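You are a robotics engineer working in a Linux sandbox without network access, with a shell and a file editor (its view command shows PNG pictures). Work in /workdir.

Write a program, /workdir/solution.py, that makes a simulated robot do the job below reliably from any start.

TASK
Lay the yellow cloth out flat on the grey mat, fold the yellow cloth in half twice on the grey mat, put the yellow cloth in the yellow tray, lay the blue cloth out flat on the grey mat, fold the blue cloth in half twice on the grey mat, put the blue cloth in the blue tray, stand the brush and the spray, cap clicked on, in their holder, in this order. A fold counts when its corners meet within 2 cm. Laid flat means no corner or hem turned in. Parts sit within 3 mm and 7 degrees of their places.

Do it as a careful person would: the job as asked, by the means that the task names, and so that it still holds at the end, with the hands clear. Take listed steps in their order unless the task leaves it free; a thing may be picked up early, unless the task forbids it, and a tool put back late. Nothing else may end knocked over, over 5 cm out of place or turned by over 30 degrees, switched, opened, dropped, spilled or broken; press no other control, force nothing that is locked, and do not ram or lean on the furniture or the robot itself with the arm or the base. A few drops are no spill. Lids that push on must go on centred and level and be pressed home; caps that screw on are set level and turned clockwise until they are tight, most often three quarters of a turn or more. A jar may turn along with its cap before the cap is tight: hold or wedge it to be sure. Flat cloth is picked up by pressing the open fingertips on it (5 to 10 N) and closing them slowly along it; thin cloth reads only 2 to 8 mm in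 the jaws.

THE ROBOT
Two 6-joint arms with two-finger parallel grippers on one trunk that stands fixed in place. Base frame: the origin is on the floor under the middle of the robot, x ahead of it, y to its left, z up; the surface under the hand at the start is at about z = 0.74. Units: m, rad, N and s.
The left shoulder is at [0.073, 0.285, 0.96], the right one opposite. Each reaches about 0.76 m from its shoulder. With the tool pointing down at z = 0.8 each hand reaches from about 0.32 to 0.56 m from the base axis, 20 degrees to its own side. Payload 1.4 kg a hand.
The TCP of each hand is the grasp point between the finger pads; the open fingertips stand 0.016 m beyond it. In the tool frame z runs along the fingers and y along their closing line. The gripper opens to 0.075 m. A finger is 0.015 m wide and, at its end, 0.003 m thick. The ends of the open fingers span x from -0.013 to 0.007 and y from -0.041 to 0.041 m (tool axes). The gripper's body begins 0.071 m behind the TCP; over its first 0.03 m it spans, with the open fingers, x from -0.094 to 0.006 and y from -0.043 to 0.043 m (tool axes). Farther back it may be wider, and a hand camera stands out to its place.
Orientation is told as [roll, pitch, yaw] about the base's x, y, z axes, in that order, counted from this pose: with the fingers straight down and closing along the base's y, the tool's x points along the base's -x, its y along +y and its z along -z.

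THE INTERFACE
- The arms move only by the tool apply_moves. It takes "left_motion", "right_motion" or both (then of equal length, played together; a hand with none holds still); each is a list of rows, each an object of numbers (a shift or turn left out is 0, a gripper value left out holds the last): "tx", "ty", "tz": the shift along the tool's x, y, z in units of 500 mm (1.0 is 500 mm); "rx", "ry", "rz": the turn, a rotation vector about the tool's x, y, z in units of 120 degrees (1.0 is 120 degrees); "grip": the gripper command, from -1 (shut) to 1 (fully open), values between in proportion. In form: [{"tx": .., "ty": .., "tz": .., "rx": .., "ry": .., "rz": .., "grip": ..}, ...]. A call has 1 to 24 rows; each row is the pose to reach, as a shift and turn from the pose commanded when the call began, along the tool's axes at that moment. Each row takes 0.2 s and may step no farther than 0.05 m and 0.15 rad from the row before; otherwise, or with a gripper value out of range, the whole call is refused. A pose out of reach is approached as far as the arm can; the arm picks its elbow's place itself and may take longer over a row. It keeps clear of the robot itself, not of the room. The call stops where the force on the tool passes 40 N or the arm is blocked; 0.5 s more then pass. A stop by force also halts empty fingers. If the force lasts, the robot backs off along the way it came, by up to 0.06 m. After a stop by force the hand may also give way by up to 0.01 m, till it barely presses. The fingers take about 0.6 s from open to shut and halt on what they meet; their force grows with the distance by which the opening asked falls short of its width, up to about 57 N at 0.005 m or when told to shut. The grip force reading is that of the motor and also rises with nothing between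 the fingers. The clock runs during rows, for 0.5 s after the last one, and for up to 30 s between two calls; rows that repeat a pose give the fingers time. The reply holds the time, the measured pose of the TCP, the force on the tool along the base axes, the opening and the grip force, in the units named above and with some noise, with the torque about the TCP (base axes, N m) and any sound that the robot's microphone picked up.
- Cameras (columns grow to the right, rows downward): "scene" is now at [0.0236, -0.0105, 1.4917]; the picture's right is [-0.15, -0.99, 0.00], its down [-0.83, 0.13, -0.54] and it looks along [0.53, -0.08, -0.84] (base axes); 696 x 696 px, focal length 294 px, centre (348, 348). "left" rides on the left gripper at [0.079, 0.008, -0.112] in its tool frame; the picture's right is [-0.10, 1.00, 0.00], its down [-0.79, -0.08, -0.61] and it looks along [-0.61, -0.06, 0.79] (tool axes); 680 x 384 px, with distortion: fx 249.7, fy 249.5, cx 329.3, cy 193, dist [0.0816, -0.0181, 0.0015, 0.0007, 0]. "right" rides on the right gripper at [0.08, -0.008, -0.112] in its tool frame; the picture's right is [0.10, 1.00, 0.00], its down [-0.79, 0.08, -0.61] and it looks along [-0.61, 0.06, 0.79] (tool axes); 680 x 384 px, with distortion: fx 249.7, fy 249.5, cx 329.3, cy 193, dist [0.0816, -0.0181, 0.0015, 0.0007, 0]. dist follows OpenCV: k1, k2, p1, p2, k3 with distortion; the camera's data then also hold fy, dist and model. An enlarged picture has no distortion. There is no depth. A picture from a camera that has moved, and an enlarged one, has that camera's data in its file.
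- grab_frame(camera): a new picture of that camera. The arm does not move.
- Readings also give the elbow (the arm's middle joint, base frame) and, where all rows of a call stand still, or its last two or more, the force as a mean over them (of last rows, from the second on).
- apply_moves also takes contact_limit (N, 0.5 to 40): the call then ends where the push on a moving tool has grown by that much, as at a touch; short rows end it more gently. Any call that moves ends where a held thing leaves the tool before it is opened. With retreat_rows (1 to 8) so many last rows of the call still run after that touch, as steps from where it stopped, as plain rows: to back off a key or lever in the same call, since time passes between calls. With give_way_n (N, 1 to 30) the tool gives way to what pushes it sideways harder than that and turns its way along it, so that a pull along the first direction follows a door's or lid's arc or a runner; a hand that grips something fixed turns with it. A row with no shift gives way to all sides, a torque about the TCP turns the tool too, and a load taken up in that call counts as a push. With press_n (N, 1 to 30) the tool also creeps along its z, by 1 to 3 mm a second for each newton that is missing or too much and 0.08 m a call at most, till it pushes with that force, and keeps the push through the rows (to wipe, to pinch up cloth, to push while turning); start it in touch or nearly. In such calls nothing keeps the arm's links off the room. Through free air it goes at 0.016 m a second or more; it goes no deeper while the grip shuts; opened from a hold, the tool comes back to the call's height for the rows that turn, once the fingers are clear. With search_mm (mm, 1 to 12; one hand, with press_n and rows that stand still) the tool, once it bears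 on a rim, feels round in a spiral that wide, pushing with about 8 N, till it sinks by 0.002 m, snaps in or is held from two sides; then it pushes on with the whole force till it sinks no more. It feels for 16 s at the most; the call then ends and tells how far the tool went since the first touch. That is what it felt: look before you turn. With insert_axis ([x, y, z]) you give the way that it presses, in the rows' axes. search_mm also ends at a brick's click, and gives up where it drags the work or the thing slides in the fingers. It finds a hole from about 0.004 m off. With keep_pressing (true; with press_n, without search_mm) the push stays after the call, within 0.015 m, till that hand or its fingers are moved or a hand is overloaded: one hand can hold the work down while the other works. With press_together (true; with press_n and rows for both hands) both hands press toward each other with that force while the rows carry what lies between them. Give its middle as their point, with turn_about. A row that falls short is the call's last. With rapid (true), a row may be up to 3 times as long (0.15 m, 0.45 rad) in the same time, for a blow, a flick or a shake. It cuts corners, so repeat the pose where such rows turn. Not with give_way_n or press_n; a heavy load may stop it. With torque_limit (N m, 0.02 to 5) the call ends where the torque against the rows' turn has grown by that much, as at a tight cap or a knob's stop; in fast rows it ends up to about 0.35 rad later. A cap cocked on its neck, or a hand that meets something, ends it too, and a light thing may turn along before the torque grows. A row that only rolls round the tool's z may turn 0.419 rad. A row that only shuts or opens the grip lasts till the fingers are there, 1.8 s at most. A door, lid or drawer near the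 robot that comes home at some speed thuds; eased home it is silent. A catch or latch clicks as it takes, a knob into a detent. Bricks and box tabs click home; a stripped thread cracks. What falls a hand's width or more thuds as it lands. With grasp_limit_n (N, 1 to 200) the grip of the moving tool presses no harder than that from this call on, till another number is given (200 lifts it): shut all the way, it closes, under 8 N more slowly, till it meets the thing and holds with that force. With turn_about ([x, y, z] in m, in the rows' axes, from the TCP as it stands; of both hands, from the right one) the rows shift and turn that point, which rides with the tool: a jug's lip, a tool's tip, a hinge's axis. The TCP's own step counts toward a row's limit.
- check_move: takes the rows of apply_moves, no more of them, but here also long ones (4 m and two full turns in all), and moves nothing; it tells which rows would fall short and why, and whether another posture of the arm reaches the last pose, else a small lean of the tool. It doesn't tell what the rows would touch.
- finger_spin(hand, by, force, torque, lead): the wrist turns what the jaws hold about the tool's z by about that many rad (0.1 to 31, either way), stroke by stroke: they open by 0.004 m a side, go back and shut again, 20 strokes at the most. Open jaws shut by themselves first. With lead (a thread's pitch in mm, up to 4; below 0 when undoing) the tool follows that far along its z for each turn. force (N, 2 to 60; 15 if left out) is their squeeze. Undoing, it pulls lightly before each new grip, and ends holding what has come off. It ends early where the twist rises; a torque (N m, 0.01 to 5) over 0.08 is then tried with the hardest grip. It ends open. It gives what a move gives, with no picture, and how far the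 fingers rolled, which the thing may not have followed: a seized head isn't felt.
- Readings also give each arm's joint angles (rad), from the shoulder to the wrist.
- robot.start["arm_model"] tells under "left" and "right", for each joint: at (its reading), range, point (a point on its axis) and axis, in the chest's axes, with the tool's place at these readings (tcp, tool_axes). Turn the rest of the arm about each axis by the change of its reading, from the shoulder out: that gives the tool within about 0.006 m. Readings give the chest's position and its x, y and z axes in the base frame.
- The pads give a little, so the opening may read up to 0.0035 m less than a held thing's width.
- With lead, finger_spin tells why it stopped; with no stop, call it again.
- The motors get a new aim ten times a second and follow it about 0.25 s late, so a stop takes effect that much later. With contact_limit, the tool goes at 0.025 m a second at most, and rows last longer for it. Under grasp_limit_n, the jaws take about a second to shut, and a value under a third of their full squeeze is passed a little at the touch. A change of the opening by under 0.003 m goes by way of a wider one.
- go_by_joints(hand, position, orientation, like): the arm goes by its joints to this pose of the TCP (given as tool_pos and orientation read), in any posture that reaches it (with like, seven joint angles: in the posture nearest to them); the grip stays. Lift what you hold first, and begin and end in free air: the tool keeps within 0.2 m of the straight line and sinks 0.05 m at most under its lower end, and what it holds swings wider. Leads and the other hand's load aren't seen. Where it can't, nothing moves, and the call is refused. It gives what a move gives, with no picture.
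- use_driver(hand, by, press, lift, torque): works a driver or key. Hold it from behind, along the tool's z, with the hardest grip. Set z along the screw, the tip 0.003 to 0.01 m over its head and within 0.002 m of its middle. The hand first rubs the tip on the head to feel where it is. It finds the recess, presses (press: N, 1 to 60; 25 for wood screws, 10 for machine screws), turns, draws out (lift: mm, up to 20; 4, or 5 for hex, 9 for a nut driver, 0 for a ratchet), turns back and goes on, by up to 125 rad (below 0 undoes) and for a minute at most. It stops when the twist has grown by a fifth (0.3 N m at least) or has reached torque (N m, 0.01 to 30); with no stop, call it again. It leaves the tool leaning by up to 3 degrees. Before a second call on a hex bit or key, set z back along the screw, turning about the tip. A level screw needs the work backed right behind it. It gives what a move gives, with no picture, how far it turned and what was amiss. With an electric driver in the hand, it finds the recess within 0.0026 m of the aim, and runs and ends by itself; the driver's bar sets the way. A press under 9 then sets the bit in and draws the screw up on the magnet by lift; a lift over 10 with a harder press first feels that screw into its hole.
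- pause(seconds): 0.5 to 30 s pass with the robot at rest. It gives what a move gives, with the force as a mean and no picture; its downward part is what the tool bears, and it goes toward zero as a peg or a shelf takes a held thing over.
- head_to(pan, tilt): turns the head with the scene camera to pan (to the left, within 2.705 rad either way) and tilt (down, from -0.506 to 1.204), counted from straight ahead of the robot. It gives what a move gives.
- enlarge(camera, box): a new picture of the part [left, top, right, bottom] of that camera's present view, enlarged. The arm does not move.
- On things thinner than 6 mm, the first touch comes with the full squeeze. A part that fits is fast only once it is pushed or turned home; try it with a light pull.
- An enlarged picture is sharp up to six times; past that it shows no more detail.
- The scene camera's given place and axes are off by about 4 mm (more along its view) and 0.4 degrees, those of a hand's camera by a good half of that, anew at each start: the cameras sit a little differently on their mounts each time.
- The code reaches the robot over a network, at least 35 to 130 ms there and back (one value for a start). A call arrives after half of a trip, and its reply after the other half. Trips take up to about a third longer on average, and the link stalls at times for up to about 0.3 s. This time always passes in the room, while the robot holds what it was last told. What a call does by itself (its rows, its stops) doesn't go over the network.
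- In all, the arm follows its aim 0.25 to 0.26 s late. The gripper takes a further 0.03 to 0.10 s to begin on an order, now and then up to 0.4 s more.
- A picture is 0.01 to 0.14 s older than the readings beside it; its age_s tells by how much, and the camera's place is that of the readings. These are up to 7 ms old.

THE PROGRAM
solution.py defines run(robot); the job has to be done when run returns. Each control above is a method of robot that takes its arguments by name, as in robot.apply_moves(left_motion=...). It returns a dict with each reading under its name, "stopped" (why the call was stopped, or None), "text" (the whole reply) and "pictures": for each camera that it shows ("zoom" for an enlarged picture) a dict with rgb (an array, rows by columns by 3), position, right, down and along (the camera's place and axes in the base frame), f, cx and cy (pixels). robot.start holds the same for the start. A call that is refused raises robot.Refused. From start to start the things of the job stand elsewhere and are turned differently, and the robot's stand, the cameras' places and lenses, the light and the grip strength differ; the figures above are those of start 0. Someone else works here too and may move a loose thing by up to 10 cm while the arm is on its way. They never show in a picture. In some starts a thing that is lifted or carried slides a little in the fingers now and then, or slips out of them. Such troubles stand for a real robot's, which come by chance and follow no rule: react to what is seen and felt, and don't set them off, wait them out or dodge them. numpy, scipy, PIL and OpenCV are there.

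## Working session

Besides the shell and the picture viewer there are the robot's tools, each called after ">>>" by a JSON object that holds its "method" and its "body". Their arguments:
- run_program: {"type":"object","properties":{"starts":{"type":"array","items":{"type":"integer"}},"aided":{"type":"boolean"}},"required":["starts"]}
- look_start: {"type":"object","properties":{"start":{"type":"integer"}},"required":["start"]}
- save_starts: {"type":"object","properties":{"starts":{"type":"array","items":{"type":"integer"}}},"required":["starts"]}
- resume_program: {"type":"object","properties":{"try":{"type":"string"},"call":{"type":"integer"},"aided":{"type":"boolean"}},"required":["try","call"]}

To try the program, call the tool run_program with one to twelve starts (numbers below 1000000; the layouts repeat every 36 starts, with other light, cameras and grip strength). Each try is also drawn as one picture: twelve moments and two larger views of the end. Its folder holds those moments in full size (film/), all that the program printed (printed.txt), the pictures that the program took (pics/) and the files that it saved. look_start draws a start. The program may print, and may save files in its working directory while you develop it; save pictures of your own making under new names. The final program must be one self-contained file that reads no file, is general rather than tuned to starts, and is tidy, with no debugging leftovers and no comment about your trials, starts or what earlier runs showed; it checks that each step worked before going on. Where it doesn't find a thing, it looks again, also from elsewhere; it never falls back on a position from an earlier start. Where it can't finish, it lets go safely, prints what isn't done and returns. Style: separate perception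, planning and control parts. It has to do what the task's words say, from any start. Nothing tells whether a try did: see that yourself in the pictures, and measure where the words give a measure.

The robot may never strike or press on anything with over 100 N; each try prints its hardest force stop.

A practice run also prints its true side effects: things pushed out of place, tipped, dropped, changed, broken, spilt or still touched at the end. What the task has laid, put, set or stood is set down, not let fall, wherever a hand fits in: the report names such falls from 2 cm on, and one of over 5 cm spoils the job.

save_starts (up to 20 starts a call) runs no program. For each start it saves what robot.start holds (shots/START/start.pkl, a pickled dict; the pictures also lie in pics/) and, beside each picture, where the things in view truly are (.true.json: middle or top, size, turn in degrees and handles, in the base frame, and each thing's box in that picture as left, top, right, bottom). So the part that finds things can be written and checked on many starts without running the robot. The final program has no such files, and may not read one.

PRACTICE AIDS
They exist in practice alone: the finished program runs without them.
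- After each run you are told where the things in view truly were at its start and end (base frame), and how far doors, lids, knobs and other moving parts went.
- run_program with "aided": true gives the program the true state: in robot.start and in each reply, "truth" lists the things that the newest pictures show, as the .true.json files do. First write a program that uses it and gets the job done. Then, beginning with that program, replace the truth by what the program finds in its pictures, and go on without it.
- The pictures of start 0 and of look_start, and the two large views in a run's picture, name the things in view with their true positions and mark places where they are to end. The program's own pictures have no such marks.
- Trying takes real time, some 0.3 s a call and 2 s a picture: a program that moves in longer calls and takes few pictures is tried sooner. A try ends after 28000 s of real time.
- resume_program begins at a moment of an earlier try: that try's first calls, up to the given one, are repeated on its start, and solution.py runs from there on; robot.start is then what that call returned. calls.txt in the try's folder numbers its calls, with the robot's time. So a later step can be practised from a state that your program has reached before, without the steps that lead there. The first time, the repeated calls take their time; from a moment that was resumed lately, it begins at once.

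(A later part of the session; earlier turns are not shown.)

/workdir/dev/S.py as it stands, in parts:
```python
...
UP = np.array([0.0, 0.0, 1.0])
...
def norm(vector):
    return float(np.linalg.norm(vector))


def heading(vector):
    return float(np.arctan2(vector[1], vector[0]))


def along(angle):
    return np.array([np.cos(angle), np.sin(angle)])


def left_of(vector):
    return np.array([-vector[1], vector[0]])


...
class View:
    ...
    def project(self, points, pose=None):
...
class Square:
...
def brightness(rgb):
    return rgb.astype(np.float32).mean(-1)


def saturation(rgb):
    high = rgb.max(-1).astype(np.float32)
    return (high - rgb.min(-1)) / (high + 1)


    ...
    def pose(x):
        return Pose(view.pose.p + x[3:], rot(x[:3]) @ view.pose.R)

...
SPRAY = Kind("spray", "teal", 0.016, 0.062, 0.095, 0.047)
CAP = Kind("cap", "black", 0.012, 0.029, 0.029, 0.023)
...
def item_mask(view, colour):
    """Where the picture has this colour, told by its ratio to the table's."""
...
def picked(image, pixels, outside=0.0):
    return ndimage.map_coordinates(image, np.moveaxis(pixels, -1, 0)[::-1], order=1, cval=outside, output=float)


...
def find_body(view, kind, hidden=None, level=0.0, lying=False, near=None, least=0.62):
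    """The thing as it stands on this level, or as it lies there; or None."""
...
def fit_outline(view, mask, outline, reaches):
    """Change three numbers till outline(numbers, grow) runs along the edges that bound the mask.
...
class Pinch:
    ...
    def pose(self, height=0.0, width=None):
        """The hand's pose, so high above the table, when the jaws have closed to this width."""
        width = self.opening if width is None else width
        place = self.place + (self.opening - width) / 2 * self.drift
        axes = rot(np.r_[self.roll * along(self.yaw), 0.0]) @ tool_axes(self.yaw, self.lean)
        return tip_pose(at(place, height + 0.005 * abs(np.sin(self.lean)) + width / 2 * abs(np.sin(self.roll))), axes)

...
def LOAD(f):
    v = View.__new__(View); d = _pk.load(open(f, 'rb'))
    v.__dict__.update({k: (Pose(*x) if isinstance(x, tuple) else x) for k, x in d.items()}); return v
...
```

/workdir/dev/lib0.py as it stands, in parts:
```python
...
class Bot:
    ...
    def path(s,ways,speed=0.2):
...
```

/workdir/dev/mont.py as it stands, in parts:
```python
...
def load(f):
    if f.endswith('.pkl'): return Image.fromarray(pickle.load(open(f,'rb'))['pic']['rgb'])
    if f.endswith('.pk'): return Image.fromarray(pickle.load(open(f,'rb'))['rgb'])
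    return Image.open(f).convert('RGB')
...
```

```bash
cd /workdir && for s in 0 5 18; do echo == $s; cut -c1-210 runs/022_start$s/log.txt | grep -v "^  holder" | head -70; done; cat dev/e10.py
```

```text
== 0
left 7 sightings, last err [-0.09 -0.51 -0.02] [-1.6 -0.4 -2. ] True
right 7 sightings, last err [ 0.03 -0.25  0.03] [-0.7  0.8 -0.8] True
Square(middle=array([0.4346, 0.0114]), yaw=0.0) [#36 t=41.0 real=81]
resume {'left': False, 'right': False} [-0.0005  0.0017  0.001 ] [-0.0006  0.0006  0.0009] [#39 t=42.2 real=86]
look {'brush': 'err[1.4, -2.2, 0.0] tilt0', 'spray': 'err[1.5, -1.5, 0.0] tilt0', 'cap': 'err[1.4, -0.4, 0.5] tilt0'} [#40 t=42.2 real=90]
  sight brush expected err[1.4, -2.2, 0.0] tilt0 seen ([0.1, -4.1, 0.0], 'err[1.5, -6.3, 0.0] tilt0', 0.9)
  sight brush expected err[1.5, -6.3, 0.0] tilt0 seen ([0.2, 0.2, 0.0], 'err[1.7, -6.2, 0.0] tilt0', 1.0)
 took brush [17.1 -0.7 39.7] [-0.394  0.001 -0.919] r [ 0.502 -0.512] z=26.4 tilt=0.0 w=20.5 g=57 F=[ 3. -2. -1.] t=61.3 #58
 carried r [ 0.482 -0.433] z=57.6 tilt=-0.2 w=20.5 g=57 F=[ 3. -1. -1.] t=63.3 #59
  held brush expected err[3.7, -2.9, -1.0] tilt1 seen ([-1.2, 0.8, 0.0], 'err[2.5, -2.0, -1.0] tilt1', 1.0)
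  stage0 0.024999999999999998 [-0.1  0.3 22.8] r [ 0.487 -0.434] z=52.4 tilt=0.0 w=20.5 g=57 F=[ 0. -0.  1.] t=65.9 #65
  stage 0.024999999999999998 [-0.3  0.2 22.3] r [ 0.487 -0.435] z=51.9 tilt=0.0 w=20.5 g=57 F=[-1.  0.  0.] t=66.7 #66
  down [-0.4 -0.1 -0.1] r [ 0.486 -0.435] z=29.5 tilt=-0.1 w=20.5 g=57 F=[-1.  0.  1.] t=68.7 #67
  held brush expected err[3.6, -3.5, -1.1] tilt1 seen ([-3.7, 2.3, 0.0], 'err[-0.0, -1.2, -1.1] tilt1', 0.38)
  released [-0.9  0.6 -1.6] r [ 0.486 -0.434] z=27.8 tilt=-0.1 w=43.6 g=0 F=[-3.  1.  2.] t=71.3 #71
look {'brush': 'err[1.3, -1.6, -1.0] tilt0', 'spray': 'err[1.5, -1.5, 0.0] tilt0', 'cap': 'err[1.4, -0.4, 0.5] tilt0'} [#74 t=74.9 real=155]
STEP OK [#74 t=74.9 real=155]
look {'brush': 'err[1.3, -1.6, -1.0] tilt0', 'spray': 'err[1.5, -1.5, 0.0] tilt0', 'cap': 'err[1.4, -0.4, 0.5] tilt0'} [#75 t=74.9 real=158]
cap gap None
look {'brush': 'err[1.3, -1.6, -1.0] tilt0', 'spray': 'err[1.5, -1.6, 0.0] tilt0', 'cap': 'err[1.4, -0.4, 0.5] tilt0'} [#77 t=74.9 real=164]
  sight cap expected err[1.4, -0.4, 0.5] tilt0 seen ([-1.8, -0.7, 0.0], 'err[-0.4, -1.1, 0.5] tilt0', 0.93)
  sight cap expected err[-0.4, -1.1, 0.5] tilt0 seen ([-1.3, -0.5, 0.0], 'err[-1.7, -1.7, 0.5] tilt0', 0.9)
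 took cap [ 5.1 -0.8 22.7] [-0.2   0.   -0.98] r [ 0.327 -0.316] z=5.1 tilt=0.1 w=22.5 g=57 F=[ 2.  1. -0.] t=89.5 #86
 carried r [ 0.377 -0.54 ] z=113.8 tilt=-0.3 w=22.5 g=57 F=[-4.  3. -1.] t=92.5 #87
  held cap expected err[-1.9, -1.2, -0.2] tilt0 seen ([2.4, -2.8, 0.0], 'err[0.5, -4.0, -0.2] tilt0', 0.43)
  sight spray expected err[1.5, -1.6, 0.0] tilt0 seen ([-0.9, -2.1, 0.0], 'err[0.7, -3.6, 0.0] tilt0', 1.0)
  stage0 0.095 [ 0.7  0.8 30.1] r [ 0.377 -0.542] z=102.7 tilt=-0.0 w=22.5 g=57 F=[-1.  2.  2.] t=95.2 #93
  stage 0.095 [ 0.1  1.3 29.7] r [ 0.376 -0.541] z=102.2 tilt=-0.0 w=22.5 g=57 F=[ 4. -4. -1.] t=99.3 #98
  stage0 0.083 [ 0.8 -0.8 20.1] r [ 0.377 -0.543] z=92.7 tilt=0.1 w=22.5 g=57 F=[1. 1. 1.] t=100.7 #99
  stage 0.083 [ 0.2  0.3 17.6] r [ 0.376 -0.542] z=90.1 tilt=-0.1 w=22.5 g=56 F=[ 3. -2. -0.] t=104.8 #104
  down [-0.2 -0.9 12.6] r [ 0.376 -0.543] z=85.1 tilt=0.1 w=22.5 g=58 F=[-1.  2.  9.] t=107.0 #105
  held cap expected err[-2.5, -1.5, -0.9] tilt0 seen ([2.5, -2.4, 0.0], 'err[0.0, -3.9, -0.9] tilt0', 0.47)
  held cap expected err[-0.9, -0.6, 0.1] tilt1 seen ([1.8, -2.9, 0.0], 'err[0.8, -3.5, 0.1] tilt1', 0.49)
  sight spray expected err[1.5, -1.6, 0.0] tilt0 seen ([0.3, -1.4, 0.0], 'err[1.8, -3.0, 0.0] tilt0', 1.0)
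  stage0 0.095 [ 0.3 -0.4 30.4] r [ 0.378 -0.542] z=102.9 tilt=-0.0 w=22.5 g=57 F=[-1. -0.  2.] t=112.1 #114
  stage 0.095 [-0.3  0.4 29.1] r [ 0.377 -0.541] z=101.6 tilt=0.1 w=22.5 g=57 F=[-2.  2. -2.] t=113.7 #116
  stage0 0.083 [ 1.8 -1.1 24.9] r [ 0.379 -0.543] z=97.4 tilt=0.1 w=22.5 g=58 F=[ 2. -1.  6.] t=115.1 #117
  stage 0.083 [ 2.1 -1.1 24.2] r [ 0.38  -0.543] z=96.7 tilt=0.2 w=22.5 g=57 F=[-0.  1. 10.] t=119.0 #122
  down [ 2.1 -2.4 24.1] r [ 0.38  -0.544] z=96.6 tilt=-0.1 w=22.5 g=57 F=[ 0. -0. 15.] t=120.2 #123
  held cap expected err[-1.9, -1.5, -1.4] tilt1 seen ([2.0, -1.8, 0.0], 'err[0.1, -3.3, -1.4] tilt1', 0.43)
  held cap expected err[-0.9, -0.2, -0.5] tilt1 seen ([1.8, -1.8, 0.0], 'err[0.9, -2.0, -0.5] tilt1', 0.5)
  sight spray expected err[0.5, -0.6, 0.0] tilt0 seen ([0.5, -2.0, 0.0], 'err[1.0, -2.5, 0.0] tilt0', 1.0)
  stage0 0.095 [ 0.  -0.1 30.1] r [ 0.379 -0.542] z=102.7 tilt=0.1 w=22.5 g=57 F=[-1. -1.  2.] t=125.1 #132
  stage 0.095 [ 0.1  0.4 28.6] r [ 0.379 -0.542] z=101.1 tilt=-0.0 w=22.5 g=57 F=[ 2. -1.  0.] t=127.5 #135
  stage0 0.083 [ 1.  -0.7 24.9] r [ 0.38  -0.543] z=97.4 tilt=-0.0 w=22.5 g=58 F=[-3.  2.  6.] t=128.9 #136
  stage 0.083 [ 0.9 -0.7 24.4] r [ 0.38  -0.543] z=96.9 tilt=-0.0 w=22.5 g=57 F=[-0. -1. 11.] t=133.0 #141
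  down [ 1.7 -1.7 24.2] r [ 0.381 -0.544] z=96.7 tilt=-0.2 w=22.5 g=57 F=[-0.  1. 14.] t=134.2 #142
  held cap expected err[-1.6, -1.3, -1.3] tilt1 seen ([1.9, -1.2, 0.0], 'err[0.3, -2.5, -1.3] tilt1', 0.44)
  held cap expected err[-0.5, -0.2, -0.1] tilt1 seen ([1.9, -2.1, 0.0], 'err[1.4, -2.3, -0.1] tilt1', 0.49)
  sight spray expected err[0.5, -0.6, 0.0] tilt0 seen ([0.8, -2.3, 0.0], 'err[1.4, -2.9, 0.0] tilt0', 1.0)
  stage0 0.095 [-0.2  0.9 29.6] r [ 0.376 -0.542] z=102.1 tilt=0.1 w=22.5 g=57 F=[0. 1. 2.] t=139.2 #151
  stage 0.095 [-0.2  0.  28.9] r [ 0.376 -0.543] z=101.4 tilt=-0.0 w=22.5 g=57 F=[-1.  0.  0.] t=139.9 #152
  stage0 0.083 [ 0.4  0.8 17.3] r [ 0.377 -0.542] z=89.8 tilt=0.1 w=22.5 g=57 F=[ 2. -2.  2.] t=140.9 #153
  stage 0.083 [ 0.2  1.  16.6] r [ 0.377 -0.542] z=89.1 tilt=-0.0 w=22.5 g=58 F=[ 3. -2.  0.] t=144.9 #158
  down [-0.2 -0.4 12.7] r [ 0.376 -0.543] z=85.2 tilt=0.1 w=22.5 g=57 F=[ 2. -2. 10.] t=146.9 #159
  held cap expected err[-2.3, -1.3, -0.8] tilt0 seen ([1.7, -2.3, 0.0], 'err[-0.6, -3.6, -0.8] tilt0', 0.47)
  held cap expected err[-1.2, -1.0, 0.2] tilt1 seen ([2.7, -1.0, 0.0], 'err[1.5, -2.1, 0.2] tilt1', 0.5)
  sight spray expected err[0.5, -0.6, 0.0] tilt0 seen ([1.1, -2.2, 0.0], 'err[1.6, -2.7, 0.0] tilt0', 1.0)
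  stage0 0.095 [-0.4  0.2 30.1] r [ 0.378 -0.541] z=102.7 tilt=-0.0 w=22.5 g=57 F=[0. 0. 2.] t=151.9 #168
  stage 0.095 [-0.2  0.3 28.6] r [ 0.378 -0.541] z=101.1 tilt=-0.0 w=22.5 g=58 F=[-6.  4. -0.] t=155.0 #172
  stage0 0.083 [ 1.9 -1.7 25. ] r [ 0.38  -0.543] z=97.5 tilt=0.1 w=22.5 g=57 F=[ 2. -1.  6.] t=156.4 #173
  stage 0.083 [ 2.5 -1.5 24.4] r [ 0.381 -0.543] z=96.9 tilt=-0.1 w=22.5 g=57 F=[-2.  1. 10.] t=160.3 #178
  down [ 2.1 -3.3 24.1] r [ 0.381 -0.545] z=96.6 tilt=-0.2 w=22.5 g=57 F=[-1.  0. 14.] t=161.5 #179
  held cap expected err[-2.1, -0.7, -1.4] tilt1 seen ([2.5, -0.9, 0.0], 'err[0.4, -1.6, -1.4] tilt1', 0.41)
  held cap expected err[-1.0, -0.7, -1.4] tilt1 seen ([3.3, -2.8, 0.0], 'err[2.3, -3.5, -1.4] tilt1', 0.43)
  sight spray expected err[0.5, -0.6, 0.0] tilt0 seen ([1.2, -2.4, 0.0], 'err[1.7, -2.9, 0.0] tilt0', 1.0)
  stage0 0.095 [ 0.7  0.4 31. ] r [ 0.379 -0.544] z=103.6 tilt=0.1 w=22.5 g=57 F=[ 1. -0.  3.] t=166.2 #188
  stage 0.095 [-0.   0.4 28.7] r [ 0.378 -0.544] z=101.2 tilt=0.1 w=22.5 g=57 F=[ 0. -0. -2.] t=170.2 #193
  stage0 0.083 [ 1.9 -0.8 25. ] r [ 0.38  -0.545] z=97.5 tilt=0.0 w=22.5 g=57 F=[ 1. -0.  7.] t=171.8 #194
  stage 0.083 [ 2.1 -1.  24.4] r [ 0.38  -0.545] z=96.9 tilt=0.1 w=22.5 g=57 F=[ 2. -1. 11.] t=175.8 #199
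== 5
left 7 sightings, last err [-0.03 -0.3  -0.07] [-0.4 -0.3 -0.9] True
right 7 sightings, last err [-0.02 -0.37 -0.08] [-1.4  0.6 -0.9] True
Square(middle=array([0.3799, 0.0133]), yaw=0.0) [#36 t=39.3 real=79]
resume {'left': False, 'right': False} [0.0011 0.0011 0.0015] [0.0006 0.0007 0.0014] [#39 t=40.4 real=84]
look {'brush': 'err[0.7, -1.7, 0.0] tilt0', 'spray': 'err[0.6, -1.4, 0.0] tilt0', 'cap': 'err[0.9, -0.1, 0.5] tilt0'} [#40 t=40.4 real=87]
  sight brush expected err[0.7, -1.7, 0.0] tilt0 seen ([1.2, -0.4, 0.0], 'err[2.0, -2.1, 0.0] tilt0', 0.9)
  sight brush expected err[2.0, -2.1, 0.0] tilt0 seen ([1.2, 1.3, 0.0], 'err[3.2, -0.8, 0.0] tilt0', 0.92)
 took brush [12.7  0.3 40.8] [-0.295  0.001 -0.955] r [ 0.303 -0.464] z=26.1 tilt=0.0 w=20.2 g=53 F=[-0. -0.  0.] t=54.5 #51
 carried r [ 0.43  -0.427] z=63.1 tilt=-0.0 w=20.2 g=53 F=[-3. -0.  0.] t=57.2 #52
  held brush expected err[5.0, 0.9, 0.2] tilt0 seen ([-2.1, -0.9, 0.0], 'err[2.9, -0.0, 0.2] tilt0', 0.95)
  stage0 0.024999999999999998 [-0.1 -0.8 23.5] r [ 0.433 -0.426] z=52.5 tilt=-0.1 w=20.2 g=53 F=[-1. -0.  3.] t=59.8 #58
  stage 0.024999999999999998 [ 0.4  0.  21.4] r [ 0.434 -0.425] z=50.4 tilt=-0.1 w=20.2 g=53 F=[ 4. -3. -3.] t=63.5 #63
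  down [-0.2 -0.8  1.2] r [ 0.433 -0.426] z=30.1 tilt=0.1 w=20.2 g=53 F=[-0. -0.  3.] t=65.7 #64
  held brush expected err[4.3, -0.9, 0.2] tilt0 seen ([-3.0, -0.9, 0.0], 'err[1.3, -1.8, 0.2] tilt0', 0.46)
  released [ 0.2 -0.1 -1.1] r [ 0.433 -0.426] z=29.1 tilt=-0.0 w=43.6 g=0 F=[ 0. -1.  1.] t=67.9 #68
look {'brush': 'err[1.3, -0.5, -1.0] tilt0', 'spray': 'err[0.6, -1.5, 0.0] tilt0', 'cap': 'err[0.9, -0.1, 0.5] tilt0'} [#71 t=71.5 real=152]
STEP OK [#71 t=71.5 real=152]
look {'brush': 'err[1.3, -0.5, -1.0] tilt0', 'spray': 'err[0.6, -1.5, 0.0] tilt0', 'cap': 'err[0.9, -0.1, 0.5] tilt0'} [#72 t=71.5 real=155]
cap gap None
look {'brush': 'err[1.3, -0.5, -1.0] tilt0', 'spray': 'err[0.6, -1.5, 0.0] tilt0', 'cap': 'err[0.9, -0.0, 0.5] tilt0'} [#74 t=71.5 real=161]
  sight cap expected err[0.9, -0.0, 0.5] tilt0 seen ([-2.1, -0.7, 0.0], 'err[-1.2, -0.7, 0.5] tilt0', 0.88)
  sight cap expected err[-1.2, -0.7, 0.5] tilt0 seen ([-0.1, 0.5, 0.0], 'err[-1.3, -0.2, 0.5] tilt0', 0.9)
 took cap [-10.4  -0.5  20. ] [ 0.479  0.002 -0.878] r [ 0.242 -0.34 ] z=6.3 tilt=0.1 w=22.6 g=50 F=[ 0. -1. -0.] t=87.0 #85
 carried r [ 0.222 -0.52 ] z=111.5 tilt=0.3 w=22.6 g=50 F=[ 3. -2. -0.] t=90.2 #86
  held cap expected err[0.2, -1.2, 0.9] tilt1 seen ([-0.2, 0.9, 0.0], 'err[-0.1, -0.3, 0.9] tilt1', 0.4)
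  sight spray expected err[0.6, -1.5, 0.0] tilt0 seen None
  released [ 0.4 -0.1 -0.4] r [ 0.242 -0.341] z=5.8 tilt=0.0 w=45.8 g=0 F=[-3.  0.  2.] t=97.3 #94
look {'brush': 'err[1.3, -0.5, -1.0] tilt0', 'spray': 'err[0.4, -1.6, 0.0] tilt0', 'cap': 'err[1.2, -0.7, 0.5] tilt0'} [#97 t=100.6 real=245]
cap gap None
look {'brush': 'err[1.3, -0.5, -1.0] tilt0', 'spray': 'err[0.7, -1.5, 0.0] tilt0', 'cap': 'err[1.3, -0.7, 0.5] tilt0'} [#99 t=100.6 real=250]
  sight cap expected err[1.3, -0.7, 0.5] tilt0 seen ([-2.1, -1.3, 0.0], 'err[-0.8, -2.0, 0.5] tilt0', 1.0)
  sight cap expected err[-0.8, -2.0, 0.5] tilt0 seen ([-0.8, 0.2, 0.0], 'err[-1.6, -1.8, 0.5] tilt0', 0.77)
 took cap [-10.5  -0.4  19.9] [ 0.479 -0.001 -0.878] r [ 0.244 -0.335] z=6.2 tilt=0.2 w=22.8 g=53 F=[ 1. -0. -0.] t=114.5 #111
 carried r [ 0.222 -0.52 ] z=114.2 tilt=-0.1 w=22.8 g=53 F=[ 1. -1.  1.] t=117.6 #112
  held cap expected err[-0.7, -1.1, 0.7] tilt0 seen ([0.7, 1.2, 0.0], 'err[-0.0, 0.1, 0.7] tilt0', 0.4)
  sight spray expected err[0.7, -1.5, 0.0] tilt0 seen None
  released [ 2.5 -0.3 -3. ] r [ 0.245 -0.335] z=2.8 tilt=0.2 w=45.9 g=0 F=[-2.  1.  1.] t=124.8 #120
look {'brush': 'err[1.3, -0.5, -1.0] tilt0', 'spray': 'err[0.5, -1.5, 0.0] tilt0', 'cap': 'err[1.7, -0.3, 0.5] tilt0'} [#123 t=128.1 real=309]
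cap gap None
FAILED the cap is not on the spray
look {'brush': 'err[1.3, -0.5, -1.0] tilt0', 'spray': 'err[0.6, -1.5, 0.0] tilt0', 'cap': 'err[1.7, -0.2, 0.5] tilt0'} [#125 t=128.1 real=314]
  sight spray expected err[0.6, -1.5, 0.0] tilt0 seen ([1.1, -1.3, 0.0], 'err[1.7, -2.8, 0.0] tilt0', 1.0)
  sight spray expected err[1.7, -2.8, 0.0] tilt0 seen ([-0.6, 0.0, 0.0], 'err[1.1, -2.7, 0.0] tilt0', 1.0)
 took spray [ 4.8 -0.1 47. ] [-0.101 -0.001 -0.995] r [ 0.23  -0.521] z=31.0 tilt=0.3 w=30.6 g=53 F=[ 1. -0.  1.] t=141.8 #135
 carried r [ 0.377 -0.428] z=66.8 tilt=-0.0 w=30.6 g=53 F=[-4.  2. -1.] t=144.5 #136
  held spray expected err[0.9, -0.5, 0.0] tilt1 seen ([1.1, -0.0, 0.0], 'err[2.0, -0.6, 0.0] tilt1', 1.0)
  stage0 0.024999999999999998 [ 0.6 -0.6 21.1] r [ 0.381 -0.428] z=54.9 tilt=-0.0 w=30.6 g=53 F=[ 0. -0.  2.] t=147.1 #142
  stage 0.024999999999999998 [-0.2 -0.3 21.7] r [ 0.38  -0.428] z=55.6 tilt=0.1 w=30.6 g=53 F=[-3.  2. -2.] t=148.6 #144
  down [ 2.1 -2.3 20.2] r [ 0.382 -0.43 ] z=54.0 tilt=-0.2 w=30.6 g=53 F=[-1. -1. 15.] t=151.0 #145
  held spray expected err[0.6, -2.2, -0.8] tilt1 seen ([1.4, 0.1, 0.0], 'err[2.0, -2.1, -0.8] tilt1', 1.0)
  held spray expected err[0.8, -1.7, 0.9] tilt0 seen ([1.3, 0.1, 0.0], 'err[2.1, -1.6, 0.9] tilt0', 1.0)
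  stage0 0.024999999999999998 [-0.2  0.4 22.1] r [ 0.38  -0.429] z=55.9 tilt=0.0 w=30.6 g=53 F=[-2.  1.  1.] t=155.4 #154
  stage 0.024999999999999998 [-0.2  0.4 22.1] r [ 0.38  -0.429] z=55.9 tilt=0.0 w=30.6 g=53 F=[-2.  1.  1.] t=155.4 #154
  down [-1.   0.9  1.1] r [ 0.379 -0.428] z=34.9 tilt=0.1 w=30.6 g=53 F=[-2.  1.  5.] t=157.2 #155
  held spray expected err[0.2, -1.4, 0.1] tilt0 seen ([2.8, 0.4, 0.0], 'err[3.1, -1.1, 0.1] tilt0', 0.67)
  released [ 0.6 -0.3 -2.1] r [ 0.379 -0.429] z=32.8 tilt=-0.1 w=53.4 g=0 F=[-1.  0.  1.] t=159.4 #159
look {'brush': 'err[1.3, -0.5, -1.0] tilt0', 'spray': 'err[-0.2, -0.3, -1.0] tilt0', 'cap': 'err[1.8, -0.5, 0.5] tilt0'} [#162 t=162.7 real=394]
STEP OK [#162 t=162.7 real=394]
== 18
left 7 sightings, last err [-0.12 -0.49  0.03] [-1.7 -0.2 -1.8] True
right 7 sightings, last err [-0.01 -0.26 -0.06] [-0.3  0.  -0.5] True
Square(middle=array([0.4307, 0.0586]), yaw=0.0) [#36 t=40.8 real=82]
resume {'left': False, 'right': False} [-0.0029  0.0014 -0.0009] [-0.002   0.0008 -0.0004] [#39 t=42.0 real=87]
look {'brush': 'err[0.5, -1.2, 0.0] tilt0', 'spray': 'err[0.9, -1.3, 0.0] tilt0', 'cap': 'err[0.9, -0.0, 0.5] tilt0'} [#40 t=42.0 real=92]
  sight brush expected err[0.5, -1.2, 0.0] tilt0 seen ([-3.4, -0.6, 0.0], 'err[-2.9, -1.8, 0.0] tilt0', 0.71)
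  sight brush expected err[-2.9, -1.8, 0.0] tilt0 seen ([-0.0, -0.9, 0.0], 'err[-2.9, -2.6, 0.0] tilt0', 0.9)
 took brush [-4.4 -0.8 43.2] [ 0.093 -0.001 -0.996] r [ 0.282 -0.354] z=24.5 tilt=0.6 w=20.6 g=49 F=[-1.  1.  1.] t=53.7 #48
 carried r [ 0.477 -0.383] z=67.2 tilt=-0.3 w=20.6 g=50 F=[-2.  1.  1.] t=56.5 #49
  held brush expected err[-3.6, -4.0, -1.8] tilt1 seen ([2.0, 2.2, 0.0], 'err[-1.6, -1.8, -1.8] tilt1', 0.9)
  stage0 0.024999999999999998 [ 1.2 -0.2 22.9] r [ 0.473 -0.386] z=52.9 tilt=-0.2 w=20.5 g=50 F=[-1.  1.  1.] t=59.5 #55
  stage 0.024999999999999998 [-0.3 -0.2 22. ] r [ 0.472 -0.386] z=52.0 tilt=-0.0 w=20.5 g=50 F=[ 0.  1. -0.] t=61.0 #57
  down [-0.8  0.3 -1.7] r [ 0.471 -0.385] z=28.3 tilt=0.1 w=20.5 g=50 F=[-1.  0.  0.] t=63.2 #58
  held brush expected err[-3.2, -2.8, -2.7] tilt0 seen ([4.9, 6.1, 0.0], 'err[1.8, 3.3, -2.7] tilt0', 0.71)
  released [ 1.1 -0.3 -0.9] r [ 0.472 -0.386] z=27.4 tilt=-0.2 w=43.6 g=0 F=[1. 0. 0.] t=65.5 #62
look {'brush': 'err[0.3, -0.5, -1.0] tilt0', 'spray': 'err[0.9, -1.6, 0.0] tilt0', 'cap': 'err[1.0, -0.2, 0.5] tilt0'} [#65 t=69.3 real=149]
STEP OK [#65 t=69.3 real=149]
look {'brush': 'err[0.3, -0.5, -1.0] tilt0', 'spray': 'err[0.9, -1.5, 0.0] tilt0', 'cap': 'err[1.0, -0.2, 0.5] tilt0'} [#66 t=69.3 real=152]
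cap gap None
look {'brush': 'err[0.3, -0.5, -1.0] tilt0', 'spray': 'err[0.9, -1.5, 0.0] tilt0', 'cap': 'err[1.0, -0.2, 0.5] tilt0'} [#68 t=69.3 real=157]
  sight spray expected err[0.9, -1.5, 0.0] tilt0 seen ([-2.3, -3.2, 0.0], 'err[-1.4, -4.7, 0.0] tilt0', 1.0)
  sight spray expected err[-1.4, -4.7, 0.0] tilt0 seen ([-0.8, 0.4, 0.0], 'err[-2.2, -4.2, 0.0] tilt0', 1.0)
 took spray [13.9 -0.9 44.9] [-0.296 -0.001 -0.955] r [ 0.337 -0.432] z=30.2 tilt=-0.1 w=30.6 g=50 F=[-1. -0. -0.] t=109.7 #79
 carried r [ 0.394 -0.055] z=57.8 tilt=-0.1 w=30.6 g=50 F=[ 0.  2. -0.] t=114.1 #80
  held spray expected err[0.1, -2.5, -0.4] tilt0 seen ([-0.0, 0.5, 0.0], 'err[0.1, -2.0, -0.4] tilt0', 0.95)
  down [-0.3 -0.3 -0.8] r [ 0.394 -0.054] z=29.4 tilt=-0.0 w=30.6 g=50 F=[ 0. -1.  3.] t=117.5 #84
  held spray expected err[-0.3, -1.3, -0.8] tilt0 seen ([0.6, -0.7, 0.0], 'err[0.3, -2.0, -0.8] tilt0', 0.95)
  released [ 0.3  0.3 -1.1] r [ 0.395 -0.054] z=28.3 tilt=0.1 w=53.6 g=0 F=[-0.  0.  2.] t=120.2 #88
look {'brush': 'err[0.3, -0.5, -1.0] tilt0', 'spray': 'err[0.9, 0.0, 0.0] tilt0', 'cap': 'err[1.0, -0.1, 0.5] tilt0'} [#91 t=124.2 real=267]
cap gap None
look {'brush': 'err[0.3, -0.5, -1.0] tilt0', 'spray': 'err[0.8, 0.0, 0.0] tilt0', 'cap': 'err[1.0, -0.2, 0.5] tilt0'} [#93 t=124.2 real=273]
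  sight cap expected err[1.0, -0.2, 0.5] tilt0 seen ([-3.9, -3.4, 0.0], 'err[-2.9, -3.6, 0.5] tilt0', 0.93)
  sight cap expected err[-2.9, -3.6, 0.5] tilt0 seen ([-1.2, 2.2, 0.0], 'err[-4.0, -1.4, 0.5] tilt0', 0.47)
 took cap [-7.6  0.2 21.7] [ 0.295 -0.001 -0.955] r [ 0.258 -0.401] z=6.2 tilt=0.1 w=22.7 g=50 F=[ 2. -1.  1.] t=139.4 #105
 carried r [ 0.388 -0.049] z=114.5 tilt=0.2 w=22.7 g=50 F=[6. 2. 1.] t=143.8 #106
  held cap expected err[-2.8, -0.8, -0.2] tilt0 seen ([0.0, 1.3, 0.0], 'err[-2.7, 0.6, -0.2] tilt0', 0.31)
  sight spray expected err[0.8, 0.0, 0.0] tilt0 seen ([-4.2, -0.4, 0.0], 'err[-3.5, -0.3, 0.0] tilt0', 1.0)
  stage0 0.095 [-0.5 -1.9 26.9] r [ 0.382 -0.05 ] z=99.1 tilt=-0.2 w=22.7 g=50 F=[3. 2. 1.] t=146.6 #112
  stage 0.095 [ 1.3 -1.1 28.4] r [ 0.384 -0.049] z=100.7 tilt=-0.1 w=22.7 g=50 F=[-0.  0.  1.] t=150.6 #117
  stage0 0.083 [ 0.2  0.2 18.8] r [ 0.383 -0.048] z=91.0 tilt=0.3 w=22.7 g=50 F=[-0. -1.  2.] t=151.8 #118
  stage 0.083 [ 1.6 -0.2 18.2] r [ 0.384 -0.048] z=90.5 tilt=0.1 w=22.7 g=49 F=[4. 2. 0.] t=155.6 #123
  down [-1.   1.7 12.1] r [ 0.381 -0.046] z=84.4 tilt=0.8 w=22.7 g=50 F=[6. 1. 7.] t=157.6 #124
  held cap expected err[-2.5, -0.4, -2.4] tilt1 seen ([0.6, -0.2, 0.0], 'err[-2.0, -0.7, -2.4] tilt1', 0.37)
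  held cap expected err[-1.4, -2.4, -0.2] tilt0 seen ([-0.3, 1.1, 0.0], 'err[-1.7, -1.3, -0.2] tilt0', 0.3)
  sight spray expected err[0.8, 0.0, 0.0] tilt0 seen ([-3.3, -2.1, 0.0], 'err[-2.5, -2.0, 0.0] tilt0', 1.0)
  stage0 0.095 [ 0.5  0.  29.7] r [ 0.384 -0.05 ] z=101.9 tilt=-0.1 w=22.7 g=50 F=[2. 1. 1.] t=162.7 #133
  stage 0.095 [-1.8 -0.9 27.7] r [ 0.382 -0.05 ] z=99.9 tilt=-0.3 w=22.7 g=50 F=[ 0. -0. -0.] t=166.6 #138
  stage0 0.083 [-0.5 -0.2 17.7] r [ 0.383 -0.05 ] z=89.9 tilt=-0.1 w=22.7 g=50 F=[-1.  1.  1.] t=167.7 #139
  stage 0.083 [-0.4  0.1 16.2] r [ 0.383 -0.049] z=88.4 tilt=0.0 w=22.8 g=50 F=[ 5.  1. -0.] t=171.7 #144
  down [-2.1  1.4  2.1] r [ 0.381 -0.048] z=74.3 tilt=0.3 w=22.8 g=50 F=[-4. -1.  3.] t=173.7 #145
  held cap expected err[-2.7, -1.5, -1.4] tilt1 seen ([0.4, -0.1, 0.0], 'err[-2.3, -1.6, -1.4] tilt1', 0.37)
  push 5 [ 0.4 -0.   0.2] r [ 0.384 -0.049] z=72.4 tilt=0.4 w=22.8 g=50 F=[3. 2. 9.] t=174.8 #148
   ! 149 apply_moves None ['heard: snap']
  push 10 [-0.2  0.7 -1.6] r [ 0.383 -0.049] z=70.6 tilt=0.2 w=22.8 g=50 F=[-5. -3. 12.] t=175.6 #149
  push 15 [-0.1  1.  -2.6] r [ 0.383 -0.048] z=69.6 tilt=0.2 w=22.8 g=50 F=[ 4.  1. 17.] t=176.4 #150
  push 20 [-0.1  0.2 -3.6] r [ 0.383 -0.049] z=68.6 tilt=-0.0 w=22.8 g=50 F=[-1.  0. 22.] t=177.2 #151
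  push 25 [-1.5 -0.1 -5.3] r [ 0.382 -0.05 ] z=67.0 tilt=-0.5 w=22.8 g=50 F=[ 0. -1. 27.] t=177.9 #152
  pushed 30.0 [-0.3  0.7 -0.1] r [ 0.383 -0.049] z=72.1 tilt=0.2 w=22.8 g=49 F=[6. 2. 6.] t=179.5 #153
  released [ 0.9 -4.1 -9.8] r [ 0.384 -0.053] z=62.3 tilt=-1.1 w=45.6 g=0 F=[-0.  0.  1.] t=181.5 #155
look {'brush': 'err[0.3, -0.5, -1.0] tilt0', 'spray': 'err[0.3, 0.1, 0.0] tilt0'} [#158 t=185.1 real=407]
cap gap None
FAILED the cap is not on the spray
look {'brush': 'err[0.3, -0.5, -1.0] tilt0', 'spray': 'err[0.4, 0.0, 0.0] tilt0'} [#160 t=185.1 real=413]
  sight spray expected err[0.4, 0.0, 0.0] tilt0 seen ([-0.2, 1.0, 0.0], 'err[0.3, 1.0, 0.0] tilt0', 1.0)
  sight spray expected err[0.3, 1.0, 0.0] tilt0 seen ([-0.9, 0.5, 0.0], 'err[-0.6, 1.6, 0.0] tilt0', 1.0)
 took spray [21.6  0.6 41.7] [-0.475 -0.001 -0.88 ] r [ 0.394 -0.047] z=30.6 tilt=-0.1 w=30.5 g=50 F=[2. 1. 0.] t=197.9 #171
 carried r [ 0.434 -0.381] z=65.3 tilt=-0.0 w=30.5 g=50 F=[ 2. -0. -1.] t=201.5 #172
  held spray expected err[0.6, -1.9, -0.1] tilt0 seen ([-0.0, 0.0, 0.0], 'err[0.6, -1.8, -0.1] tilt0', 0.95)
  stage0 0.024999999999999998 [-2.1  0.4 20.5] r [ 0.431 -0.38 ] z=53.9 tilt=0.5 w=30.5 g=50 F=[-1.  1.  2.] t=204.1 #178
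  stage 0.024999999999999998 [-2.9 -0.1 20.3] r [ 0.431 -0.381] z=53.8 tilt=0.0 w=30.5 g=50 F=[ 4. -1. -2.] t=207.9 #183
def run(robot):
    try:
        m = Motion(robot); c = Cameras(m); mat = set_up(m, c); room = Room(m.arms, mat); DBG(mat, NOW(m)); c.whole('scene')
        room.things['blue tray'] = rim_balls(find_tray(c.scene(mat.place([[-0.24, -0.08], [0.25, -0.47]])), 'blue'))
        a = m.lead('left'); m.adrift['left'] = True; m.resume_command('left'); DBG('resume', m.adrift, a.p, m.lead('left').p, NOW(m))
        job = ItemJob(m, c, room); job.ATTEMPTS = 2
        for step in (lambda: job.stand_in_holder(BRUSH), job.put_cap_on, lambda: job.stand_in_holder(SPRAY)):
            try: step(); DBG('STEP OK', NOW(m))
            except Failed as e: DBG('FAILED', e)
    except Exception:
        import traceback; DBG(traceback.format_exc())
```

```bash
cd /workdir && ls runs/022_start0 | head -60; cat dev/raw.py; cat dev/mo.py; python3 -c "
import json,glob
for f in ['shots/0/pics/000_scene.true.json']:
    for t in json.load(open(f)):
        if isinstance(t,dict): print(t)
" 2>&1 | cut -c1-400
```

```text
calls.txt
d001_items.pk
d002_sight_brush.jpg
d003_sight_brush.pk
d004_sight_brush.jpg
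d005_sight_brush.pk
d006_held_brush.jpg
d007_held_brush.pk
d008_holder.pk
d009_held_brush.jpg
d010_held_brush.pk
d011_items.pk
d012_items.pk
d013_items.pk
d014_sight_cap.jpg
d015_sight_cap.pk
d016_sight_cap.jpg
d017_sight_cap.pk
d018_held_cap.jpg
d019_held_cap.pk
d020_sight_spray.jpg
d021_sight_spray.pk
d022_held_cap.jpg
d023_held_cap.pk
d024_held_cap.jpg
d025_held_cap.pk
d026_sight_spray.jpg
d027_sight_spray.pk
d028_held_cap.jpg
d029_held_cap.pk
d030_held_cap.jpg
d031_held_cap.pk
d032_sight_spray.jpg
d033_sight_spray.pk
d034_held_cap.jpg
d035_held_cap.pk
d036_held_cap.jpg
d037_held_cap.pk
d038_sight_spray.jpg
d039_sight_spray.pk
d040_held_cap.jpg
d041_held_cap.pk
d042_held_cap.jpg
d043_held_cap.pk
d044_sight_spray.jpg
d045_sight_spray.pk
d046_held_cap.jpg
d047_held_cap.pk
d048_held_cap.jpg
d049_held_cap.pk
d050_sight_spray.jpg
d051_sight_spray.pk
d052_held_cap.jpg
d053_held_cap.pk
d054_items.pk
d055_items.pk
d056_sight_cap.jpg
d057_sight_cap.pk
d058_sight_cap.jpg
d059_sight_cap.pk
import sys,glob,pickle,cv2,numpy as np
sys.path.insert(0,'/workdir/dev')
from S import *
ims=[]
for f in sys.argv[2:]:
    v=LOAD(f); im=v.rgb; im=cv2.resize(im,(380,380),interpolation=cv2.INTER_AREA); im=np.clip(im.astype(np.float32)**0.8*3.3,0,255).astype(np.uint8)
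    cv2.putText(im,f.split('runs/')[-1].replace('start','')[:-3],(2,14),0,0.5,(255,0,255),1); ims.append(im)
c=int(sys.argv[1]); ims+=[ims[0]*0]*(-len(ims)%c)
cv2.imwrite('/tmp/a.png',np.vstack([np.hstack(ims[k:k+c]) for k in range(0,len(ims),c)])[...,::-1])
"""mo.py cols width files... -> /tmp/a.png (rows as high as their highest picture)"""
import sys
from PIL import Image,ImageDraw
cols,w=int(sys.argv[1]),int(sys.argv[2]); ims=[]
for f in sys.argv[3:]:
    i=Image.open(f).convert('RGB'); i=i.resize((w,int(i.size[1]*w/i.size[0])),Image.LANCZOS); p=f.split('/'); ImageDraw.Draw(i).text((2,1),p[-2].replace('start','')+' '+p[-1][1:-4],fill=(255,80,255)); ims.append(i)
rows=[ims[k:k+cols] for k in range(0,len(ims),cols)]; H=[max(i.size[1] for i in r) for r in rows]
W=Image.new('RGB',(w*min(cols,len(ims)),sum(H)))
for r,row in enumerate(rows):
    for c,i in enumerate(row): W.paste(i,(c*w,sum(H[:r])))
W.save('/tmp/a.png')
```

```bash
cd /workdir && python3 dev/mo.py 2 680 runs/022_start0/d016_sight_cap.jpg runs/022_start0/d020_sight_spray.jpg runs/022_start0/d022_held_cap.jpg runs/022_start0/d028_held_cap.jpg; ls shots/0 shots/0/pics; python3 -c "
import json,glob
f=glob.glob('shots/0/**/*scene*.true.json',recursive=True)[0]
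d=json.load(open(f)); d=d if isinstance(d,list) else d.get('things',d)
for t in d: print(t)
" | cut -c1-330
```

```text
shots/0:
pics
start.pkl

shots/0/pics:
000_left.json
000_left.png
000_left.true.json
000_right.json
000_right.png
000_right.true.json
000_scene.json
000_scene.png
000_scene.true.json
{'name': 'yellow cloth', 'centre': [0.34, 0.263, 0.753], 'corners': [[0.404, 0.321, 0.741], [0.24, 0.305, 0.741], [0.278, 0.147, 0.741], [0.448, 0.195, 0.743]], 'top_z': 0.79, 'box': [194, 373, 272, 457]}
{'name': 'grey mat', 'top': [0.433, 0.01, 0.74], 'size': [0.33, 0.33], 'yaw': -90.0}
{'name': 'yellow tray', 'top': [0.573, 0.282, 0.744], 'size': [0.17, 0.17], 'yaw': -90.0}
{'name': 'blue cloth', 'centre': [0.4, -0.291, 0.752], 'corners': [[0.379, -0.209, 0.741], [0.322, -0.205, 0.749], [0.405, -0.37, 0.742], [0.502, -0.332, 0.77]], 'top_z': 0.786, 'box': [398, 330, 451, 392]}
{'name': 'blue tray', 'top': [0.573, -0.262, 0.744], 'size': [0.17, 0.17], 'yaw': -90.0}
{'name': 'screen spray', 'centre': [0.371, -0.538, 0.786], 'size': [0.032, 0.032, 0.092], 'yaw': -27.0, 'tilt': 0, 'foot_top_z': [0.74, 0.832], 'box': [502, 345, 526, 368]}
{'name': 'dust brush', 'centre': [0.495, -0.501, 0.787], 'size': [0.026, 0.026, 0.094], 'yaw': 123.0, 'tilt': 0, 'foot_top_z': [0.74, 0.834], 'box': [476, 309, 495, 333]}
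{'name': 'spray cap', 'centre': [0.325, -0.314, 0.754], 'size': [0.024, 0.024, 0.029], 'yaw': 64.0, 'tilt': 0, 'foot_top_z': [0.74, 0.769], 'box': [435, 380, 446, 392]}
{'name': 'parcel box right front ear', 'centre': [0.297, -0.701, 0.741], 'handles': [[0.302, -0.678, 0.741]], 'moves': 'turns', 'axis': [1.0, 0.0, 0.0], 'pivot': [0.297, -0.73, 0.741], 'now': -0.0, 'shut_open': [90.0, 0.0], 'box': [560, 371, 588, 386]}
{'name': 'parcel box inner wall', 'centre': [0.418, -0.648, 0.741], 'handles': [[0.418, -0.633, 0.741]], 'moves': 'turns', 'axis': [1.0, 0.0, 0.0], 'pivot': [0.418, -0.672, 0.741], 'now': -0.0, 'shut_open': [90.0, 0.0], 'box': [515, 320, 559, 373]}
{'name': 'mended phone', 'centre': [0.468, -0.565, 0.748], 'size': [0.112, 0.048, 0.016], 'yaw': -174.0, 'tilt': 0, 'foot_top_z': [0.74, 0.756], 'box': [488, 318, 520, 351]}
{'name': 'parcel box wall top', 'centre': [0.418, -0.675, 0.741], 'moves': 'turns', 'axis': [1.0, 0.0, 0.0], 'pivot': [0.418, -0.679, 0.741], 'now': -0.0, 'shut_open': [90.0, 0.0], 'box': [529, 320, 561, 371]}
{'name': 'parcel box front wall', 'centre': [0.418, -0.703, 0.741], 'moves': 'turns', 'axis': [1.0, 0.0, 0.0], 'pivot': [0.418, -0.727, 0.741], 'now': -0.0, 'shut_open': [90.0, 0.0], 'box': [530, 317, 574, 372]}
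{'name': 'parcel box right side', 'centre': [0.297, -0.793, 0.741], 'moves': 'turns', 'axis': [0.0, 1.0, 0.0], 'pivot': [0.321, -0.793, 0.741], 'now': 0.0, 'shut_open': [90.0, 0.0], 'box': [586, 364, 613, 384]}
{'name': 'parcel box', 'centre': [0.418, -0.793, 0.741], 'size': [0.193, 0.133, 0.003], 'yaw': -180.0, 'tilt': 0, 'foot_top_z': [0.74, 0.743], 'box': [544, 312, 613, 365]}
```

View /tmp/a.png

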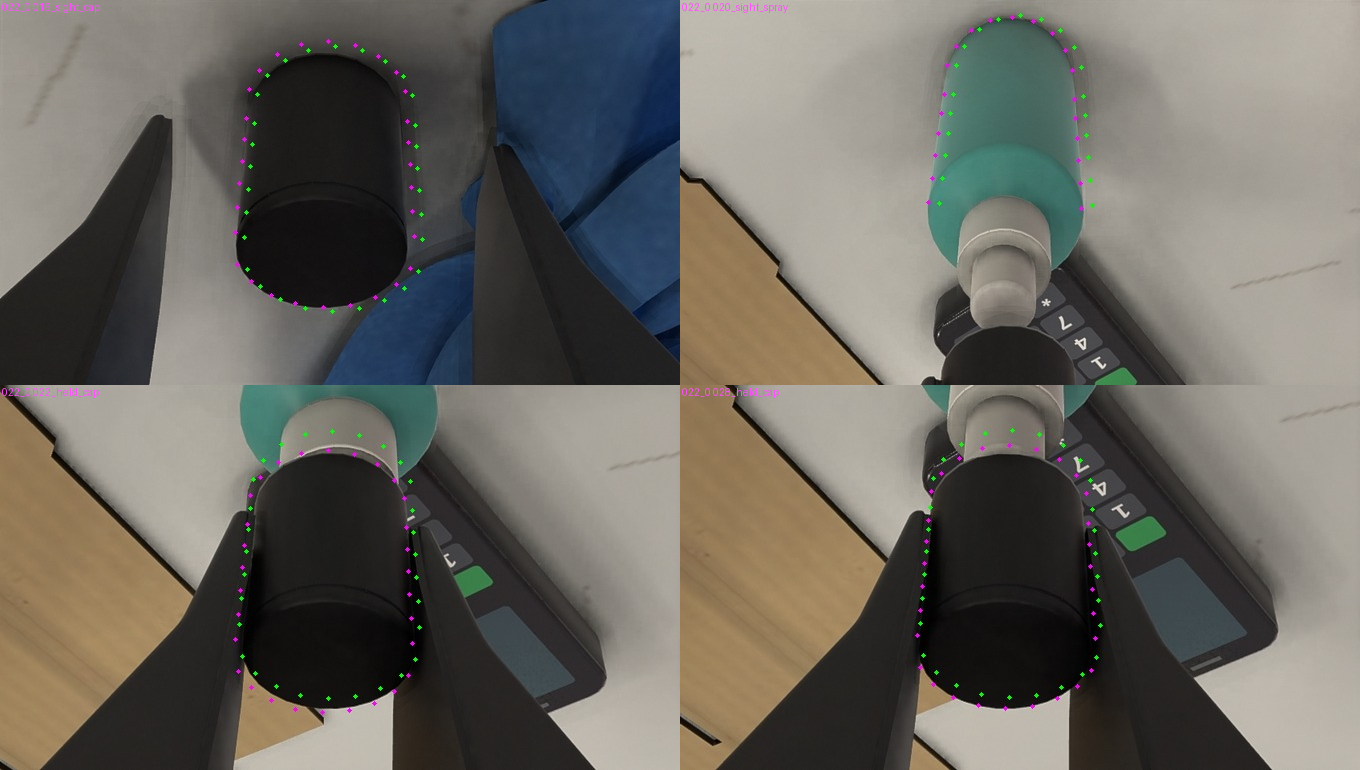

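```bash
cd /workdir && cat > dev/t_ring.py <<'EOF'
import sys,glob; sys.path.insert(0,'/workdir/dev')
from S import *
def dark(view, level):
    rgb = cv2.GaussianBlur(view.rgb, (0, 0), 0.7)
    plain = rgb[::3, ::3][saturation(rgb[::3, ::3]) < 0.25]
    table = np.median(plain[brightness(plain) >= 0.7 * np.percentile(brightness(plain), 97)], axis=0)
    light=(rgb/table).max(-1); return light
for f in sorted(glob.glob('runs/022_start*/d*_sight_cap.pk')):
    v=LOAD(f); l=dark(v,0); print(f, np.percentile(l,[1,5,10,20,30]).round(2))
for f in sorted(glob.glob('runs/022_start*/d001_items.pk')):
    v=LOAD(f); b=find_body(v,CAP,least=0.75); l=dark(v,0); px=v.project([b.foot+z*UP for z in (0.0,0.01,0.02,0.029)]); print(f,picked(l,px).round(2))
# rings of the spray
for f in sorted(glob.glob('runs/022_start*/d*_sight_spray.pk')):
    v=LOAD(f); b=find_body(v,SPRAY,least=0.45)
    if b is None: print(f,None); continue
    mask=1-item_mask(v,'teal'); base=heading(v.pose.p-b.foot); ang=base+np.linspace(-1.7,1.7,25)
    def outline(x,grow):
        r=0.009+x[0]/1000+grow; c=b.foot+[0,0,0.068+x[1]/1000]+np.r_[x[2]/1000*left_of(along(base)),0]
        return c+np.c_[r*along(ang).T,np.zeros(len(ang))]
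    x,found=fit_outline(v,mask,outline,(0.004,0.002,0.0015))
    s=b.foot+0.068*UP-v.pose.p
    print(f,'r',round(9+x[0],2),'z',round(68+x[1],2),'side',round(x[2],2),found.sum(),'view',round(np.degrees(np.arctan2(norm(s[:2]),-s[2]))))
EOF
python3 dev/t_ring.py
```

```text
runs/022_start0/d015_sight_cap.pk [0.16 0.19 0.25 0.48 0.61]
runs/022_start0/d017_sight_cap.pk [0.12 0.14 0.19 0.24 0.31]
runs/022_start0/d057_sight_cap.pk [0.16 0.19 0.23 0.45 0.59]
runs/022_start0/d059_sight_cap.pk [0.12 0.13 0.18 0.24 0.31]
runs/022_start18/d025_sight_cap.pk [0.24 0.35 0.42 0.76 0.88]
runs/022_start18/d027_sight_cap.pk [0.22 0.24 0.26 0.3  0.39]
runs/022_start5/d015_sight_cap.pk [0.28 0.33 0.36 0.8  0.92]
runs/022_start5/d017_sight_cap.pk [0.25 0.29 0.31 0.34 0.36]
runs/022_start5/d025_sight_cap.pk [0.25 0.3  0.36 0.67 0.84]
runs/022_start5/d027_sight_cap.pk [0.22 0.27 0.29 0.32 0.35]
runs/022_start0/d001_items.pk [0.19 0.35 0.35 0.32]
runs/022_start18/d001_items.pk [0.16 0.26 0.32 0.3 ]
runs/022_start5/d001_items.pk [0.17 0.32 0.31 0.3 ]
runs/022_start0/d021_sight_spray.pk r 9.14 z 67.62 side -0.21 25 view 33
runs/022_start0/d027_sight_spray.pk r 9.19 z 67.77 side -0.33 25 view 33
runs/022_start0/d033_sight_spray.pk r 9.18 z 67.81 side -0.33 25 view 33
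runs/022_start0/d039_sight_spray.pk r 9.19 z 67.76 side -0.29 25 view 34
runs/022_start0/d045_sight_spray.pk r 9.18 z 67.52 side -0.31 25 view 34
runs/022_start0/d051_sight_spray.pk r 9.19 z 67.72 side -0.32 25 view 33
runs/022_start0/d063_sight_spray.pk r 9.15 z 67.56 side -0.2 25 view 33
runs/022_start0/d069_sight_spray.pk r 9.2 z 67.89 side -0.33 25 view 33
runs/022_start0/d075_sight_spray.pk r 9.18 z 67.68 side -0.35 25 view 33
runs/022_start0/d081_sight_spray.pk r 9.17 z 67.82 side -0.32 25 view 33
runs/022_start0/d087_sight_spray.pk r 9.2 z 67.75 side -0.33 25 view 34
runs/022_start0/d093_sight_spray.pk r 9.19 z 67.99 side -0.31 25 view 34
runs/022_start0/d099_sight_spray.pk r 9.16 z 67.88 side -0.27 25 view 49
runs/022_start0/d101_sight_spray.pk r 9.34 z 68.8 side -0.4 17 view 66
runs/022_start18/d015_sight_spray.pk r 9.1 z 67.1 side -0.16 25 view 44
runs/022_start18/d017_sight_spray.pk r 9.42 z 67.76 side -0.1 17 view 60
runs/022_start18/d031_sight_spray.pk r 9.14 z 69.74 side 0.1 25 view 12
runs/022_start18/d037_sight_spray.pk r 9.17 z 69.45 side 0.08 25 view 12
runs/022_start18/d043_sight_spray.pk r 11.15 z 67.52 side -0.15 22 view 55
runs/022_start18/d045_sight_spray.pk r 9.0 z 68.0 side -0.0 0 view 72
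runs/022_start5/d021_sight_spray.pk None
runs/022_start5/d031_sight_spray.pk None
runs/022_start5/d035_sight_spray.pk r 9.21 z 67.9 side -0.22 25 view 30
runs/022_start5/d037_sight_spray.pk r 9.29 z 68.55 side -0.28 22 view 47
```

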